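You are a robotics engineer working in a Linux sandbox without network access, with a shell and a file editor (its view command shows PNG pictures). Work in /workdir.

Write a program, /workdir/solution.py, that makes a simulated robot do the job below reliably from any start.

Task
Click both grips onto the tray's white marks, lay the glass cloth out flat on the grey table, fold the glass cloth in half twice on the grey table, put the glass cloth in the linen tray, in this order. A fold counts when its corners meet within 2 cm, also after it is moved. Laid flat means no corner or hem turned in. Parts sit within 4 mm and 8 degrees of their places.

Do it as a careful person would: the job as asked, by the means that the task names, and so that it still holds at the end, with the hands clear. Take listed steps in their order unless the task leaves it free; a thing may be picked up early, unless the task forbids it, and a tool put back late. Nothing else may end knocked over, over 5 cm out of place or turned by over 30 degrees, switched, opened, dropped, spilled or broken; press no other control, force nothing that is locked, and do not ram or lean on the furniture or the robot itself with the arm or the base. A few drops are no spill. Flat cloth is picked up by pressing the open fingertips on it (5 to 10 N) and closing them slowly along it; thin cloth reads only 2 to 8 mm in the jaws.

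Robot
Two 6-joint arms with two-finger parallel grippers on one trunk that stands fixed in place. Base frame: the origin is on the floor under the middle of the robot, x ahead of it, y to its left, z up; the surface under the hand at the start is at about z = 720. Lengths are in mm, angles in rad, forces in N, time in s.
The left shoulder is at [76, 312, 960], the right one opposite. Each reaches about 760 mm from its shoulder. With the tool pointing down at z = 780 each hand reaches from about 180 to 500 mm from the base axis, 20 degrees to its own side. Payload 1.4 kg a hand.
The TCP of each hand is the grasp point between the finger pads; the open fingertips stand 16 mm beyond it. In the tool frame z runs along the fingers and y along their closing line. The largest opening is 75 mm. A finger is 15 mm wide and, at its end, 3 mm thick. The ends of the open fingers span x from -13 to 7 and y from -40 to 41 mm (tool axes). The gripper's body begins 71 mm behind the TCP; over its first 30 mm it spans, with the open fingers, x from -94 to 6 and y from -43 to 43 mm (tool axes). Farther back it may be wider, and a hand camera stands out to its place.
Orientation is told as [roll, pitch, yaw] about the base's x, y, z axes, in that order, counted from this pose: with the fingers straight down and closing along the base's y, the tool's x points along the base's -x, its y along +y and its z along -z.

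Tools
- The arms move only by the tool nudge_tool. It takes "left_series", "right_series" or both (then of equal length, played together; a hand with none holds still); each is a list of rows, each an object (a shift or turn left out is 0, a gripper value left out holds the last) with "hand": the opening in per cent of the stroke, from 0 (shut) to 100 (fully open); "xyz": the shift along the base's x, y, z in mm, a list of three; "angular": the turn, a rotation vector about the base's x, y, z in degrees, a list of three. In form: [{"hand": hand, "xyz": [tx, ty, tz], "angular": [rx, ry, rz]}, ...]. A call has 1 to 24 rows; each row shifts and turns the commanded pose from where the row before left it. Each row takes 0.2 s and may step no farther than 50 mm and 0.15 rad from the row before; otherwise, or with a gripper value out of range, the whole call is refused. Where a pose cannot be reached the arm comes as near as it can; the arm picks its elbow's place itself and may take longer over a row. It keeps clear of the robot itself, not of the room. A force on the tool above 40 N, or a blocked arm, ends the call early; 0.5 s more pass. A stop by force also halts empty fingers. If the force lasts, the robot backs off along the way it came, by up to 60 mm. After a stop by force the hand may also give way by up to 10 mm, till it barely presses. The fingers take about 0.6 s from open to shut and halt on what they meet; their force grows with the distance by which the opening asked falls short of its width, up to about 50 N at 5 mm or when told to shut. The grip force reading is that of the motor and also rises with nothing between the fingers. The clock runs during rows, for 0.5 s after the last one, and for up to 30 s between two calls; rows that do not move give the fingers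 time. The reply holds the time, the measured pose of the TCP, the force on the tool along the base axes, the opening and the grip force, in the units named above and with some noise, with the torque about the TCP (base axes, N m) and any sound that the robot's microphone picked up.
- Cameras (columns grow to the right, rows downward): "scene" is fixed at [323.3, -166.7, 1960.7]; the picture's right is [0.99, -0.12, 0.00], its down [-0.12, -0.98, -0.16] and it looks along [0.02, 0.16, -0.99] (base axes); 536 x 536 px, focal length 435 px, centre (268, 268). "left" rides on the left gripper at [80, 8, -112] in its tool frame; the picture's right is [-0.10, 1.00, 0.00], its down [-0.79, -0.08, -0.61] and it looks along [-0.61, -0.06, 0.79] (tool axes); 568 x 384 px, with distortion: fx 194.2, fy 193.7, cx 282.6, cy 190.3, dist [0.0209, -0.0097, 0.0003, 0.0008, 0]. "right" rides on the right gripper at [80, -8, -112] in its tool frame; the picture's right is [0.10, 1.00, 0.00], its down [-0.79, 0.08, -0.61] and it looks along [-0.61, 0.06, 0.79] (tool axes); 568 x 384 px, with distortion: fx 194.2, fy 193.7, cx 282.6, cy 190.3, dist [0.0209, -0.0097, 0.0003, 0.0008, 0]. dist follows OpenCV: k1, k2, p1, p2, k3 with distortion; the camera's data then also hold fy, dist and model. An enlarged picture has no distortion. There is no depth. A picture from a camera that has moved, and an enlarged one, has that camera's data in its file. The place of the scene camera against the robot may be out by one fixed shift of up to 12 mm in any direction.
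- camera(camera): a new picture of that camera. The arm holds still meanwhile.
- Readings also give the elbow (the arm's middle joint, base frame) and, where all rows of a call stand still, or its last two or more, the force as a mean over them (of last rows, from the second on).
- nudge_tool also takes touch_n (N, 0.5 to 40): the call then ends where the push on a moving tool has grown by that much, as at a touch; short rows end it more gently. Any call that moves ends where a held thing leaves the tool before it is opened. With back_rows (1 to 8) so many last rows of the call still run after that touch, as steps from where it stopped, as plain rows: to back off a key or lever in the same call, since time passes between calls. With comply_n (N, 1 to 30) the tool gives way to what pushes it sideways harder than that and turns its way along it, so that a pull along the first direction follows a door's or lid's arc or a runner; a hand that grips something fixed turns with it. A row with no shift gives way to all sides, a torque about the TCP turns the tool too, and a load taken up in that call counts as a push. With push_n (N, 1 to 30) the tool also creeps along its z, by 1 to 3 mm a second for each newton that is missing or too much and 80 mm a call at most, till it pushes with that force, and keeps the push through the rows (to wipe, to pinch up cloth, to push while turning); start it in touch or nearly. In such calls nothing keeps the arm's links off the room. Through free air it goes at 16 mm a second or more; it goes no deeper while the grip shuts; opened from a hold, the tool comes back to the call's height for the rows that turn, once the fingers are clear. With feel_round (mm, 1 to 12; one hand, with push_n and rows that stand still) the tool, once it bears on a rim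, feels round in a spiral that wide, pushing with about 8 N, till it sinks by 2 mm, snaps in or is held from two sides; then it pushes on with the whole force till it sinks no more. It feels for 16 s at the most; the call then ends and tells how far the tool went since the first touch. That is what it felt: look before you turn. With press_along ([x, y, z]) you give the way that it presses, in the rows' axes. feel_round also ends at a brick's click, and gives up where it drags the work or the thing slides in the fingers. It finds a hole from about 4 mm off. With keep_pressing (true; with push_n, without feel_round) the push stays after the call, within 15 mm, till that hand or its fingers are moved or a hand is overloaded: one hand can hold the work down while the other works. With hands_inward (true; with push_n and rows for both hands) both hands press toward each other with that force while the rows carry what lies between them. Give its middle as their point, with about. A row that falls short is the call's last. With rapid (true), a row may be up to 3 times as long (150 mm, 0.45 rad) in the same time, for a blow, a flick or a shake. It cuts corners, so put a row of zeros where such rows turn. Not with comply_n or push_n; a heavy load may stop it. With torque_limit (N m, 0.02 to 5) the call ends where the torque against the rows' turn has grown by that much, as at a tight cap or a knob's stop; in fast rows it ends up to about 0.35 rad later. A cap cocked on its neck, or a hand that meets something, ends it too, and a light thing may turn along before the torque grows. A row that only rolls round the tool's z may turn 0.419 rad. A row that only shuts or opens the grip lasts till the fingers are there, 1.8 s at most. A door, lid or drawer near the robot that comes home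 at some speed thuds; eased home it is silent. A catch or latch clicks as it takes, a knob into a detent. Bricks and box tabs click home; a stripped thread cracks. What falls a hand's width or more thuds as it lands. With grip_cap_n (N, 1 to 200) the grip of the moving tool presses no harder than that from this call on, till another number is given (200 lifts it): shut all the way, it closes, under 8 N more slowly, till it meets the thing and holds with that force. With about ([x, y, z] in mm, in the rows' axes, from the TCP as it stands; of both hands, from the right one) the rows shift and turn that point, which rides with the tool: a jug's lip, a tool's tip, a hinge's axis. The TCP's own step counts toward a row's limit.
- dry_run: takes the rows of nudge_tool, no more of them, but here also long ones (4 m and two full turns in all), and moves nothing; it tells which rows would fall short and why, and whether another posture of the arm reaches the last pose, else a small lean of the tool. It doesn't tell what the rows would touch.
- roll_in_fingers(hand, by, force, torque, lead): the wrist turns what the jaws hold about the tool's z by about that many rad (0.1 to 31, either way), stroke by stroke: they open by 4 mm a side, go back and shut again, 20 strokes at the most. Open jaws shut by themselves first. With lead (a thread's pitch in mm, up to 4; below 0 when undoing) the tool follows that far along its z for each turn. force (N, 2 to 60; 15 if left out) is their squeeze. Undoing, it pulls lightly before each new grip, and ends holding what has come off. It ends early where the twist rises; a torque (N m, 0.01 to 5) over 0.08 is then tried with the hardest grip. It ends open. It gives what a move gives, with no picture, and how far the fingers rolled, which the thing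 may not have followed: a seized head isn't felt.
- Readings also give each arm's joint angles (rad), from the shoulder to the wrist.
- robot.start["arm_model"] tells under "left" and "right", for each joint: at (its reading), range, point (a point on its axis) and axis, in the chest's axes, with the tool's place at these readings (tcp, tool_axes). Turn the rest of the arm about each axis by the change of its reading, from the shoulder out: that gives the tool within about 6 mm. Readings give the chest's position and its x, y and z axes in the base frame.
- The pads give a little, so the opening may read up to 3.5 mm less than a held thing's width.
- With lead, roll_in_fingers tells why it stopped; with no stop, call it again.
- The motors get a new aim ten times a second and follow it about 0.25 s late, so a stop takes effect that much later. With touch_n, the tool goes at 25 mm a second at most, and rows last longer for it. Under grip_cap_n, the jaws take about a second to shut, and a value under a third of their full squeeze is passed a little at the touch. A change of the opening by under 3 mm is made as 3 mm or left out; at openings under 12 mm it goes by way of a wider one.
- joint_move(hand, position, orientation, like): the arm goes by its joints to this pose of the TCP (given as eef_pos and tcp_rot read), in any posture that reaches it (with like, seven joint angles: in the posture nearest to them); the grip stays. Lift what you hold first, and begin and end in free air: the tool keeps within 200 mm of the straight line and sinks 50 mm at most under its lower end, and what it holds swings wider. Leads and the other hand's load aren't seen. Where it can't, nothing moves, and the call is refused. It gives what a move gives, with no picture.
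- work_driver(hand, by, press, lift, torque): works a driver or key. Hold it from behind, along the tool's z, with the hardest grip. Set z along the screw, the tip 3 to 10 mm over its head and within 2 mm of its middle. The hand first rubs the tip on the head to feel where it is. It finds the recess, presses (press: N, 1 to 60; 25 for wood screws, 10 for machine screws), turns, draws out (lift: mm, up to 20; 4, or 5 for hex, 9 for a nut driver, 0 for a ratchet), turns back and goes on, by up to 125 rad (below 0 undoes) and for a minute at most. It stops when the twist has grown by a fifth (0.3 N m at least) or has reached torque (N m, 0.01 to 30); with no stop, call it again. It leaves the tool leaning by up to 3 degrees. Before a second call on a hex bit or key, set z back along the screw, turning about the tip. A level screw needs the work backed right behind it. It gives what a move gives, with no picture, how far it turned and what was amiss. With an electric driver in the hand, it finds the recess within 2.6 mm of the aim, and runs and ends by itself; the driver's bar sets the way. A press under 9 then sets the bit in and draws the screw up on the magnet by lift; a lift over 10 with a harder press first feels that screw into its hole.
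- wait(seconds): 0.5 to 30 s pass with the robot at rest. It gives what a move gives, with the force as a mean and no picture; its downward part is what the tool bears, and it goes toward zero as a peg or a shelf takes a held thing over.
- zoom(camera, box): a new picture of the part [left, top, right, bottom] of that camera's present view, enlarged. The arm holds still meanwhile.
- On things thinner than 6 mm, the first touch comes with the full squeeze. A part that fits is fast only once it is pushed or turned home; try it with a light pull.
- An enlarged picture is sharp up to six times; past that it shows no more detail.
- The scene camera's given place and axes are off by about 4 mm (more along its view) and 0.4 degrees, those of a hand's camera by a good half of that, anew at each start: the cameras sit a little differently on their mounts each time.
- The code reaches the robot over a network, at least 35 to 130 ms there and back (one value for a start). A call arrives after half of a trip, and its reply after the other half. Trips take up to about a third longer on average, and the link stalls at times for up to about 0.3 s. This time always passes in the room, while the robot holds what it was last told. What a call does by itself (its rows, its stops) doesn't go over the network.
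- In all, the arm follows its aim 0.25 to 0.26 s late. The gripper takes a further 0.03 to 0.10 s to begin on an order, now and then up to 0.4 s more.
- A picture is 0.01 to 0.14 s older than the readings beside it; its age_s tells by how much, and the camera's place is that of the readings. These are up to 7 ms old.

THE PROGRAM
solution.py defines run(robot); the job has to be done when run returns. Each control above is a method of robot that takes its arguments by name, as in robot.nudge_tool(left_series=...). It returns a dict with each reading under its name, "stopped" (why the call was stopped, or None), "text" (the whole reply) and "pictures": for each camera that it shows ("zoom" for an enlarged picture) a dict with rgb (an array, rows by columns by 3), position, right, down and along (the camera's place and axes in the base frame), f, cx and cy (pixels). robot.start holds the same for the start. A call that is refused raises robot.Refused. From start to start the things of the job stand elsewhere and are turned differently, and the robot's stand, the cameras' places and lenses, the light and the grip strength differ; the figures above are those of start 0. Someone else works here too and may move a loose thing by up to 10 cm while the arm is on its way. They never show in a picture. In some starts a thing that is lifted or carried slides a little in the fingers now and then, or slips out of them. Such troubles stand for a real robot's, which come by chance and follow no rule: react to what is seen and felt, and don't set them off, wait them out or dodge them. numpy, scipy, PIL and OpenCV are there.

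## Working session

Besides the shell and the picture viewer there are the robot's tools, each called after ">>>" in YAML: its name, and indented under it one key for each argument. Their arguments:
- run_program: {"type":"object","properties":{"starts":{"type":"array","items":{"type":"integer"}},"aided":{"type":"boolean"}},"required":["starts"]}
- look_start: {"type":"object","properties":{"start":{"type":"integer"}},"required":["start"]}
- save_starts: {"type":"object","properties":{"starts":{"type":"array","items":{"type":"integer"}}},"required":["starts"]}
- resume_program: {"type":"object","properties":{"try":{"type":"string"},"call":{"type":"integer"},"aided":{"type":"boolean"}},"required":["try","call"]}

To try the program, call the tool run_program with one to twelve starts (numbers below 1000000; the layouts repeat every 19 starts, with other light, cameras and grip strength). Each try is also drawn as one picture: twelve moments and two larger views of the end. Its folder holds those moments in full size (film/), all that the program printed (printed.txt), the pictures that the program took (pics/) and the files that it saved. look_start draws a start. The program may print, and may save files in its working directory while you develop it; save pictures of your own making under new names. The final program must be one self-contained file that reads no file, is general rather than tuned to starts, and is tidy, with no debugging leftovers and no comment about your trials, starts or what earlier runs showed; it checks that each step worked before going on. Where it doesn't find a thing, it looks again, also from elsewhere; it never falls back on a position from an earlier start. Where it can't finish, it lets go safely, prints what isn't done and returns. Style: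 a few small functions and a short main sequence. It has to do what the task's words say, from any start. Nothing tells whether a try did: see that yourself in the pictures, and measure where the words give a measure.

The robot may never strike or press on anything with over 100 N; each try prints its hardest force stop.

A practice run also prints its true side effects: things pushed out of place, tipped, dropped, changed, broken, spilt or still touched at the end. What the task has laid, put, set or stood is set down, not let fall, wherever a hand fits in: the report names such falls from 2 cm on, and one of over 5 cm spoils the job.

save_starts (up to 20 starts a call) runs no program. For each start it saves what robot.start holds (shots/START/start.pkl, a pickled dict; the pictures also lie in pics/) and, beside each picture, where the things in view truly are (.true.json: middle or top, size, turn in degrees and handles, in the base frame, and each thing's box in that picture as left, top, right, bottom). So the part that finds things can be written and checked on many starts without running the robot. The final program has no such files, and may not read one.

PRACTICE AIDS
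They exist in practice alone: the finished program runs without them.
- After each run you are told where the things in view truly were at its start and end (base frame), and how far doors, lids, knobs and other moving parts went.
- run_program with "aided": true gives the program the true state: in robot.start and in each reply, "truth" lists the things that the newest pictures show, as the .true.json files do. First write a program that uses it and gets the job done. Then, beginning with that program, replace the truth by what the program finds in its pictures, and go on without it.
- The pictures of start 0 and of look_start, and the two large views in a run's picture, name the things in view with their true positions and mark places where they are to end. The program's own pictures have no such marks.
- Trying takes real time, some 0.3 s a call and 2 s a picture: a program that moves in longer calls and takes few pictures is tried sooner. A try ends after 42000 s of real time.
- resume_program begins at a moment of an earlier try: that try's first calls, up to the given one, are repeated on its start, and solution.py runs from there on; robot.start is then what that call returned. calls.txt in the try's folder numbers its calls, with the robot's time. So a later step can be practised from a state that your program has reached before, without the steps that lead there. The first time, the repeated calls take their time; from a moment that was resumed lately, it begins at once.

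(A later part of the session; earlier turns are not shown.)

```bash
cd /workdir; wc -l src/*.py; ls runs | tail -5
```

```text
   65 src/0_dev.py
  351 src/1_core.py
  129 src/2_vision.py
  266 src/3_tray.py
  127 src/4_see.py
  446 src/5_cloth.py
   71 src/6_main.py
 1455 total
156_start45
156_start47
156_start52
156_start54
156_start59
```

```bash
cd /workdir; cat src/0_dev.py src/1_core.py
```

```text
# DEV-BEGIN
import pickle, time, builtins
LOG = open("log.txt", "a", buffering=1) if __name__ != "__main__" else None
def print(*a, **k):
    builtins.print(*a, **k, file=LOG)
def notes(reply):
    extra = [l for l in reply["text"].split("\n") if not l.startswith(("t:", "left_", "right_", "chest", "left joints allow", "right joints allow", "stops so far", "hardest press"))]
    if extra: print("   note:", reply["t"], [e[:150] for e in extra])

COUNT = [0]
def save(name, image):
    COUNT[0] += 1
    cv2.imwrite(f"d{COUNT[0]:03d}_{name}.png", np.clip(image[:, :, ::-1], 0, 255).astype(np.uint8))

def show_fit(rig, hand, view, points, change, after, fitted, seen, before):
    e = rig.error(hand, rig.joints(hand)); sd = np.sqrt(np.diag(after))
    print(f"   locate#{COUNT[0] + 1}", hand, "chg", change[:3], np.degrees(change[3:]), "err", e[:3], np.degrees(e[3:]), "sd", sd[:3], np.degrees(sd[3:]), "fit", fitted, "/", seen, "chi", round(change @ np.linalg.solve(before, change), 1))
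    im = view.image.copy()
    for q in view.pixels(points)[::3]:
        if 0 <= q[0] < im.shape[1] - 1 and 0 <= q[1] < im.shape[0] - 1: im[int(q[1] + 0.5), int(q[0] + 0.5)] = (255, 0, 0)
    save("loc_" + hand, im)

def show(rig, tag, hands=HANDS):
    for h in hands:
        print(f"{tag} t={rig.now['t']} {h}", rig.pose(h).pos, "lag", rig.read(h).pos - rig.aim[h].pos, np.degrees(turn_between(rig.aim[h].rot, rig.read(h).rot)), "F", np.array(rig.now[h + "_contact_force"]), "w", rig.width(h))

def true_things(rig, name):
    return [x for x in (getattr(rig, "truth", None) or []) if x["name"] == name]

def true_corners(rig):
    for t in true_things(rig, "glass cloth"):
        c = np.array(t["own_corners"])
        print("   TRUE cloth", c.astype(int).tolist(), t["lies_open"], t["top_z"], "01,12,23,30,02,13:", np.array([norm(c[i] - c[j]) for i, j in ((0, 1), (1, 2), (2, 3), (3, 0), (0, 2), (1, 3))]), {k: v for k, v in t.items() if k not in ("name", "centre", "corners", "own_corners", "top_z", "lies_open")})
        return c

def dump(rig):
    print("STATE", rig.now["t"], repr(dict(state=np.r_[rig.calibration.state, rig.mount["left"], rig.mount["right"]].round(5).tolist())))

def true_grips(rig, tag=""):
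    trays = [t for t in true_things(rig, "linen tray") if "centre" in t]
    for g in true_things(rig, "tray grip"):
        if trays and (not tag or g["centre"][2] > 740):
            t = trays[0]; d = np.array(g["centre"]) - t["centre"]
            print("   TRUE grip", tag, "in tray", np.array([d @ heading(t["yaw"] + 90), d @ heading(t["yaw"] + 180)]), g["foot_top_z"], "yaw", wrap(g["yaw"] - t["yaw"], 180), "tilt", g["tilt"], "tray", t["centre"][:2], t["yaw"] + 90)
# DEV-END

# DEV-BEGIN
def restore(rig, state):
    rig.calibration.state = np.array(state[:15]); rig.calibration.spread *= 0.15
    if len(state) > 15: rig.mount = {"left": np.array(state[15:18]), "right": np.array(state[18:21])}
S17 = [-3e-05, -0.00263, 0.00853, -0.06736, -0.00308, 0.07092, -0.0169, 0.00509, -0.02083, -0.02843, 0.01307, 0.01047, -3.3957, -8.29311, -0.1647]
# DEV-END
# DEV-BEGIN
BOX = [150, 60, 420, 240]
def peek(rig, hands, tag=""):
    for h in hands:
        save("peek", rig.robot.zoom(camera=h, box=BOX)["pictures"]["zoom"]["rgb"])
    if not hands: save("peek", rig.look((450, -100), 420).image)
    for h in list(hands) + ["left"]:
        rig.glance(h); c = true_things(rig, "glass cloth")
        if c: break
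    c = np.array(c[0]["own_corners"]) if c else np.zeros((4, 3))
    print("   peek", tag, [rig.pose(h).pos.round().astype(int).tolist() for h in hands], "c0", c[0].astype(int), "0-3", (c[0] - c[3]).astype(int), "1-2", (c[1] - c[2]).astype(int), "0-1", (c[0] - c[1]).astype(int), "3-2", (c[3] - c[2]).astype(int))
# DEV-END
"""Click two grips onto a tray, spread a glass cloth, fold it twice and lay it in the tray.

All places are in the frame of the scene camera's picture. The hand cameras are matched against what
that picture shows, and a running estimate of the arms' joint errors turns such places into commands.
"""
import copy
from collections import namedtuple
from contextlib import suppress
from itertools import product

import cv2
import numpy as np
from scipy import ndimage
from scipy.spatial import cKDTree
from scipy.spatial.transform import Rotation

np.set_printoptions(precision=1, suppress=True, linewidth=170)  # DEV
HANDS = ("left", "right")
UP = np.array([0.0, 0.0, 1.0])
TOOL_DOWN = np.diag([-1.0, 1.0, -1.0])
TABLE = 720.0
TIP = 16.5  # from the TCP down to where the fingertips touch
STROKE = 75.0
TRUNK = 238.0  # how far ahead an upright wrist has to stay to clear the robot
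JOINT_STIFFNESS = np.array([70.0, 70.0, 70.0, 8.7, 8.7, 8.7])  # N m per rad

Pose = namedtuple("Pose", "pos rot")
norm = np.linalg.norm


class Trouble(Exception):
    """A step did not go as planned."""


# ---------------------------------------------------------------- geometry

def unit(vector):
    return np.asarray(vector, float) / (norm(vector) + 1e-12)


def turn(rotation_vector):
    return cv2.Rodrigues(np.asarray(rotation_vector, float))[0]


def turn_between(start, end):
    return Rotation.from_matrix(end @ start.T).as_rotvec()


def heading(degrees):
    return np.array([np.cos(np.radians(degrees)), np.sin(np.radians(degrees)), 0.0])


def bearing(vector):
    return np.degrees(np.arctan2(vector[1], vector[0]))


def wrap(degrees, period=360.0):
    return (degrees + period / 2) % period - period / 2


def at(place, z):
    return np.array([place[0], place[1], z], float)


def raised(pose, height):
    return Pose(pose.pos + height * UP, pose.rot)


def facing(degrees, lean=0.0):
    """The tool with its camera behind it and its fingers leaning toward a bearing; it closes across that."""
    return turn(np.radians(degrees) * UP) @ turn([0.0, -np.radians(lean), 0.0]) @ TOOL_DOWN


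# ---------------------------------------------------------------- the robot

class Arm:
    """Kinematics of one arm."""

    def __init__(self, model, chest):
        self.real = [i for i, axis in enumerate(model["axis"]) if norm(axis) > 0.5]
        self.home = np.array(model["at"])[self.real]
        self.low, self.high = np.array(model["range"])[self.real].T
        self.points = np.array(model["point"])[self.real] + chest
        self.axes = np.array([unit(model["axis"][i]) for i in self.real])
        self.tool = Pose(np.array(model["tcp"]) + chest, np.array(model["tool_axes"]).T)

    def forward(self, joints):
        """The tool's pose, and its shift and turn per rad of each joint."""
        rot, shift, points, axes = np.eye(3), np.zeros(3), [], []
        for axis, point, angle in zip(self.axes, self.points, joints - self.home):
            points.append(rot @ point + shift)
            axes.append(rot @ axis)
            step = turn(axis * angle)
            shift, rot = shift + rot @ (point - step @ point), rot @ step
        pose = Pose(rot @ self.tool.pos + shift, rot @ self.tool.rot)
        return pose, np.vstack([np.cross(axes, pose.pos - np.array(points)).T, np.array(axes).T])

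    def solve(self, pose, margin=0.0):
        """The joint angles that come nearest to a pose, and whether they reach it."""
        low, high = self.low + margin * np.array([1, 1, 5, 1, 1, 1]), self.high - margin
        scale = np.repeat([1.0, 200.0], 3)
        joints = self.home.copy()
        for _ in range(25):
            now, slopes = self.forward(joints)
            miss, slopes = scale * np.r_[pose.pos - now.pos, turn_between(now.rot, pose.rot)], scale[:, None] * slopes
            if norm(miss) < 0.3:
                return joints, True
            step = np.linalg.solve(slopes.T @ slopes + 30 * np.eye(6), slopes.T @ miss)
            joints = np.clip(joints + step * min(1.0, 0.5 / np.abs(step).max()), low, high)
        return joints, False


class Calibration:
    """A Kalman filter for both arms' joint errors and the scene camera's shift."""

    FIRST = np.radians([0.7, 0.7, 1.0, 2.5, 2.0, 2.5])
    DRIFT = np.radians([0.25, 0.25, 0.35, 0.9, 0.6, 0.6])

    def __init__(self):
        self.state = np.zeros(15)
        self.spread = np.diag(np.r_[self.FIRST, self.FIRST, 9.0, 9.0, 1.5] ** 2)
        self.posture = {}

    @staticmethod
    def effect(hand, slopes):
        blocks = [slopes * (hand == other) for other in HANDS]
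        return np.hstack(blocks + [np.eye(6, 3)])

    def error(self, hand, slopes):
        return self.effect(hand, slopes) @ self.state

    def doubt(self, hand, joints, slopes):
        """The covariance of the error at a new posture."""
        share = min(1.0, 0.1 + norm(joints - self.posture.get(hand, joints)))
        self.posture[hand] = joints
        own = np.arange(6) + 6 * HANDS.index(hand)
        self.spread[own, own] += share * self.DRIFT ** 2
        effect = self.effect(hand, slopes)
        return effect @ self.spread @ effect.T

    def learn(self, hand, slopes, change, before, after):
        gain = self.spread @ self.effect(hand, slopes).T @ np.linalg.inv(before)
        self.state += gain @ change
        self.spread -= gain @ (before - after) @ gain.T


class Rig:
    """The robot with its commanded poses, its latest readings and its calibration."""

    def __init__(self, robot):
        self.robot, self.now = robot, robot.start
        if "left_eef_pos" not in self.now:  # DEV
            self.now = robot.wait(seconds=0.5)  # DEV
        if "scene" not in robot.start["pictures"]:  # DEV
            robot.start["pictures"]["scene"] = robot.camera(camera="scene")["pictures"]["scene"]  # DEV
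        self.scene = View(robot.start["pictures"]["scene"])
        self.arms = {h: Arm(robot.start["arm_model"][h], np.array(self.now["chest position"])) for h in HANDS}
        self.aim = {h: self.read(h) for h in HANDS}
        self.trim = {h: np.zeros(6) for h in HANDS}  # what the joints' sag and friction take from a command just now
        self.jolted = set()  # hands whose command is not known well since a stop
        self.mount = {h: np.zeros(3) for h in HANDS}  # how far each camera sits off its given place, in tool axes
        self.clicks = 0
        self.calibration = Calibration()

    def read(self, hand):
        rot = Rotation.from_euler("xyz", self.now[hand + "_tcp_rot"]).as_matrix() @ TOOL_DOWN
        return Pose(np.array(self.now[hand + "_eef_pos"]), rot)

    def joints(self, hand):
        return np.array(self.now[hand + "_joint angles"])[self.arms[hand].real]

    def width(self, hand):
        return self.now[hand + "_grip_width"]

    def error(self, hand, joints):
        return self.calibration.error(hand, self.arms[hand].forward(joints)[1])

    def pose(self, hand):
        """Where the tool truly is, as far as is known."""
        read, error = self.read(hand), self.error(hand, self.joints(hand))
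        return Pose(read.pos + error[:3], turn(error[3:]) @ read.rot)

    def command(self, hand, pose, load=(0.0, 0.0, 0.0)):
        """The command that brings the tool truly to a pose, also where a load (N) acts on its fingertips."""
        arm = self.arms[hand]
        slopes = arm.forward(arm.solve(pose)[0])[1]
        torques = slopes.T @ np.r_[load, np.cross(-TIP * UP, load)] / 1000
        change = self.trim[hand] - self.calibration.error(hand, slopes) - slopes @ (torques / JOINT_STIFFNESS)
        return Pose(pose.pos + change[:3], turn(change[3:]) @ pose.rot)

    def reaches(self, hand, pose, load=(0.0, 0.0, 0.0)):
        goal = self.command(hand, pose, load)
        overhang = 42 * max(0.0, -goal.rot[0, 0]) + 105 * min(goal.rot[0, 2], 0.55)
        beside = abs((goal.pos + goal.rot @ (94, 0, -112))[1]) > 520  # the camera is past the trunk's end
        return (beside or goal.pos[0] - overhang > TRUNK) and self.arms[hand].solve(goal, 0.08)[1]

    def play(self, rows, **options):
        """Send rows; a stop, a slip or a row that falls short is trouble."""
        for first in range(0, len(next(iter(rows.values()))), 24):
            self.now = self.robot.nudge_tool(**{h + "_series": r[first:first + 24] for h, r in rows.items()}, **options)
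            notes(self.now)  # DEV
            self.clicks += any(line.startswith("heard") and ("snap" in line or "click" in line) for line in self.now["text"].splitlines())
            if self.now["stopped"] or "out of reach" in self.now["text"]:
                self.aim.update({h: self.read(h) for h in rows})
                self.jolted.update(rows)
                raise Trouble(self.now["stopped"] or "a place is out of reach")

    def steer(self, paths, step=30.0, openings=(), **options):
        """Play paths of commanded poses, at most step mm a row, with an opening of the jaws for each pose if given."""
        rows = {h: [] for h in paths}
        for index, goals in enumerate(zip(*paths.values())):
            legs = {h: (goal.pos - self.aim[h].pos, turn_between(self.aim[h].rot, goal.rot)) for h, goal in zip(paths, goals)}
            count = int(max(max(norm(shift) / step, norm(spin) / min(0.14, 0.006 * step)) for shift, spin in legs.values())) + 1
            jaws = {"hand": 100 * openings[index] / STROKE} if len(openings) else {}
            for hand, (shift, spin) in legs.items():
                rows[hand] += [{"xyz": (shift / count).tolist(), "angular": np.degrees(spin / count).tolist(), **jaws}] * count
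            self.aim.update(zip(paths, goals))
        self.play(rows, **options)

    def move(self, paths, step=30.0, load=(0.0, 0.0, 0.0), **options):
        """Move hands together through true poses: one pose or a list of them for each."""
        paths = {h: [path] if isinstance(path, Pose) else path for h, path in paths.items()}
        self.steer({h: [self.command(h, pose, load) for pose in path] for h, path in paths.items()}, step, **options)

    def travel(self, goals):
        """Move hands through free air the way that their joints turn, rising or sinking evenly."""
        paths = {}
        for hand, goal in goals.items():
            arm, start = self.arms[hand], self.pose(hand)
            self.trim[hand] = np.zeros(6)
            if hand in self.jolted:
                self.jolted.remove(hand)
                self.aim[hand] = self.read(hand)
            first, last = arm.solve(start)[0], arm.solve(goal)[0]
            between = {share: arm.forward(first + share * (last - first))[0] for share in (0.25, 0.5, 0.75)}
            paths[hand] = [Pose(at(pose.pos, start.pos[2] + share * (goal.pos - start.pos)[2]), pose.rot) for share, pose in between.items()] + [goal]
        self.move(paths, step=48)

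    def settle(self, goals, within=1.0, tries=4):
        """Go to poses in free air and work off what the soft joints fall short of them."""
        self.move(goals, step=15)
        for _ in range(tries):
            misses = {h: np.r_[goal.pos - self.pose(h).pos, turn_between(self.pose(h).rot, goal.rot)] for h, goal in goals.items()}
            if all(norm(miss[:3]) < within and norm(miss[3:]) < 0.009 * within for miss in misses.values()):
                return
            for hand, miss in misses.items():
                self.trim[hand] += 0.9 * miss
            self.move(goals)

    def press(self, goals, force):
        """Bear down on what the tools rest on at these poses, without skidding."""
        self.move(goals, step=7, load=force * UP)

    def rests_at(self, hand, goal, fingers=2):
        """Correct the calibration by a tool that rests at a goal's height, and on two fingers at its slope; gives by how much it was off."""
        joints, pose = self.joints(hand), self.pose(hand)
        slopes = self.arms[hand].forward(joints)[1]
        before = self.calibration.doubt(hand, joints, slopes)
        felt = np.array([np.r_[UP, 0, 0, 0], np.r_[0, 0, 0, np.cross(pose.rot[:, 1], UP)]])
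        miss = np.array([goal.pos[2] - pose.pos[2], goal.rot[2, 1] - pose.rot[2, 1]])
        gain = before @ felt.T @ np.linalg.inv(felt @ before @ felt.T + np.diag([0.4, 0.002 if fingers == 2 else 1.0]) ** 2)
        self.calibration.learn(hand, slopes, gain @ miss, before, before - gain @ felt @ before)
        return miss

    def unload(self, hands):
        """Take the push off the tools, so that they cannot spring forward."""
        with suppress(Trouble):
            self.steer({h: [raised(self.read(h), 2)] for h in hands}, step=20)

    def jaws(self, hands, *openings, **options):
        self.play({h: [{"hand": 100 * mm / STROKE} for mm in openings] for h in hands}, **options)

    def enlarge(self, camera, view, centre, half):
        """An enlarged picture of a square on the table, of which a view shows the whole."""
        corners = view.pixels([at(centre, TABLE) + 1.2 * half * heading(angle) for angle in range(0, 360, 30)])
        size = np.array(view.image.shape[1::-1])
        span = int(min(np.ptp(corners, axis=0).max(), size.min()))
        left, top = np.clip(corners.mean(0) - span / 2, 0, size - span).astype(int).tolist()
        reply = self.robot.zoom(camera=camera, box=[left, top, left + span, top + span])
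        self.truth = reply.get("truth")  # DEV
        return View(reply["pictures"]["zoom"])

    def look(self, centre, half):
        return self.enlarge("scene", self.scene, centre, half)

    def placed(self, hand, view):
        """A picture of a hand's camera, placed where that camera truly is."""
        read = self.read(hand)
        view = view.moved(read.pos, np.r_[read.rot @ self.mount[hand], 0, 0, 0])
        return view.moved(read.pos, self.error(hand, self.joints(hand)))

    def glance(self, hand):
        reply = self.robot.camera(camera=hand)
        self.truth = reply.get("truth")  # DEV
        return self.placed(hand, View(reply["pictures"][hand]))

    def peer(self, hand, centre, half):
        return self.placed(hand, self.enlarge(hand, self.glance(hand), centre, half))

    def sight_fingers(self, hand):
        """Learn how a camera sits on its hand from where it shows the tip of the shut fingers."""
        self.jaws([hand], 0)
        view, pose, steps = self.glance(hand), self.pose(hand), np.arange(-12, 12.1, 0.25)
        tip, across = pose.pos + pose.rot @ [5.0, 0.0, 15.3], pose.rot[:, 1]
        down = np.cross(unit(tip - view.centre), across)
        light = view.sample(tip + steps[:, None, None] * down + steps[None, :, None] * across).max(-1)
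        dark = biggest(light < np.sqrt(np.percentile(light, 2) * np.median(light)))
        top = np.argmax(dark.sum(1) > 8)
        end = dark[top + 6:top + 18]
        print("   fingers", hand, steps[top], (end * steps).sum() / end.sum(), end.sum() / 48)  # DEV
        if abs(steps[top]) < 7 and 3.5 < end.sum() / 48 < 6.5:
            self.mount[hand] -= (steps[top] * down + (end * steps).sum() / end.sum() * across) @ pose.rot

    def locate(self, hand, outline, colour, blur=1.0):
        """Correct the calibration by matching a hand's picture to a known outline; gives the corrected picture."""
        view, pose, joints = self.glance(hand), self.pose(hand), self.joints(hand)
        places, normals = borders(colour(view.image))
        clear = clear_of_fingers(view, pose, self.width(hand), places)
        slopes = self.arms[hand].forward(joints)[1]
        before = self.calibration.doubt(hand, joints, slopes)
        points, tangents = outline(view)
        change, after, fitted = align(places[clear], normals[clear], lambda change: drawn(view.moved(pose.pos, change), points, tangents), before, blur)
        show_fit(self, hand, view.moved(pose.pos, change), points, change, after, fitted, clear.sum(), before)  # DEV
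        if fitted < 60 or change @ np.linalg.solve(before, change) > 45:
            raise Trouble("the hand camera does not see things where they were")
        self.calibration.learn(hand, slopes, change, before, after)
        return view.moved(pose.pos, change)



PARKED = {"left": Pose(np.array([170.0, 520.0, 960.0]), facing(30)), "right": Pose(np.array([130.0, -80.0, 1010.0]), facing(75, 25))}


def park(rig, hands=HANDS):
    """Take hands up and out of the scene camera's way."""
    poses = {h: rig.pose(h) for h in hands}
    with suppress(Trouble):
        rig.move({h: Pose(at(pose.pos, max(pose.pos[2], 830)), pose.rot) for h, pose in poses.items()}, step=40)
    rig.travel({h: PARKED[h] for h in hands})


def let_go(rig, hands):
    """Open hands where they are, and park them."""
    opening = max(40, *(rig.width(h) for h in hands))
    for _ in range(4):
        rig.unload(hands)
        with suppress(Trouble):
            rig.jaws(hands, opening)
        if min(rig.width(h) for h in hands) > opening - 5:
            break
    park(rig, hands)
```

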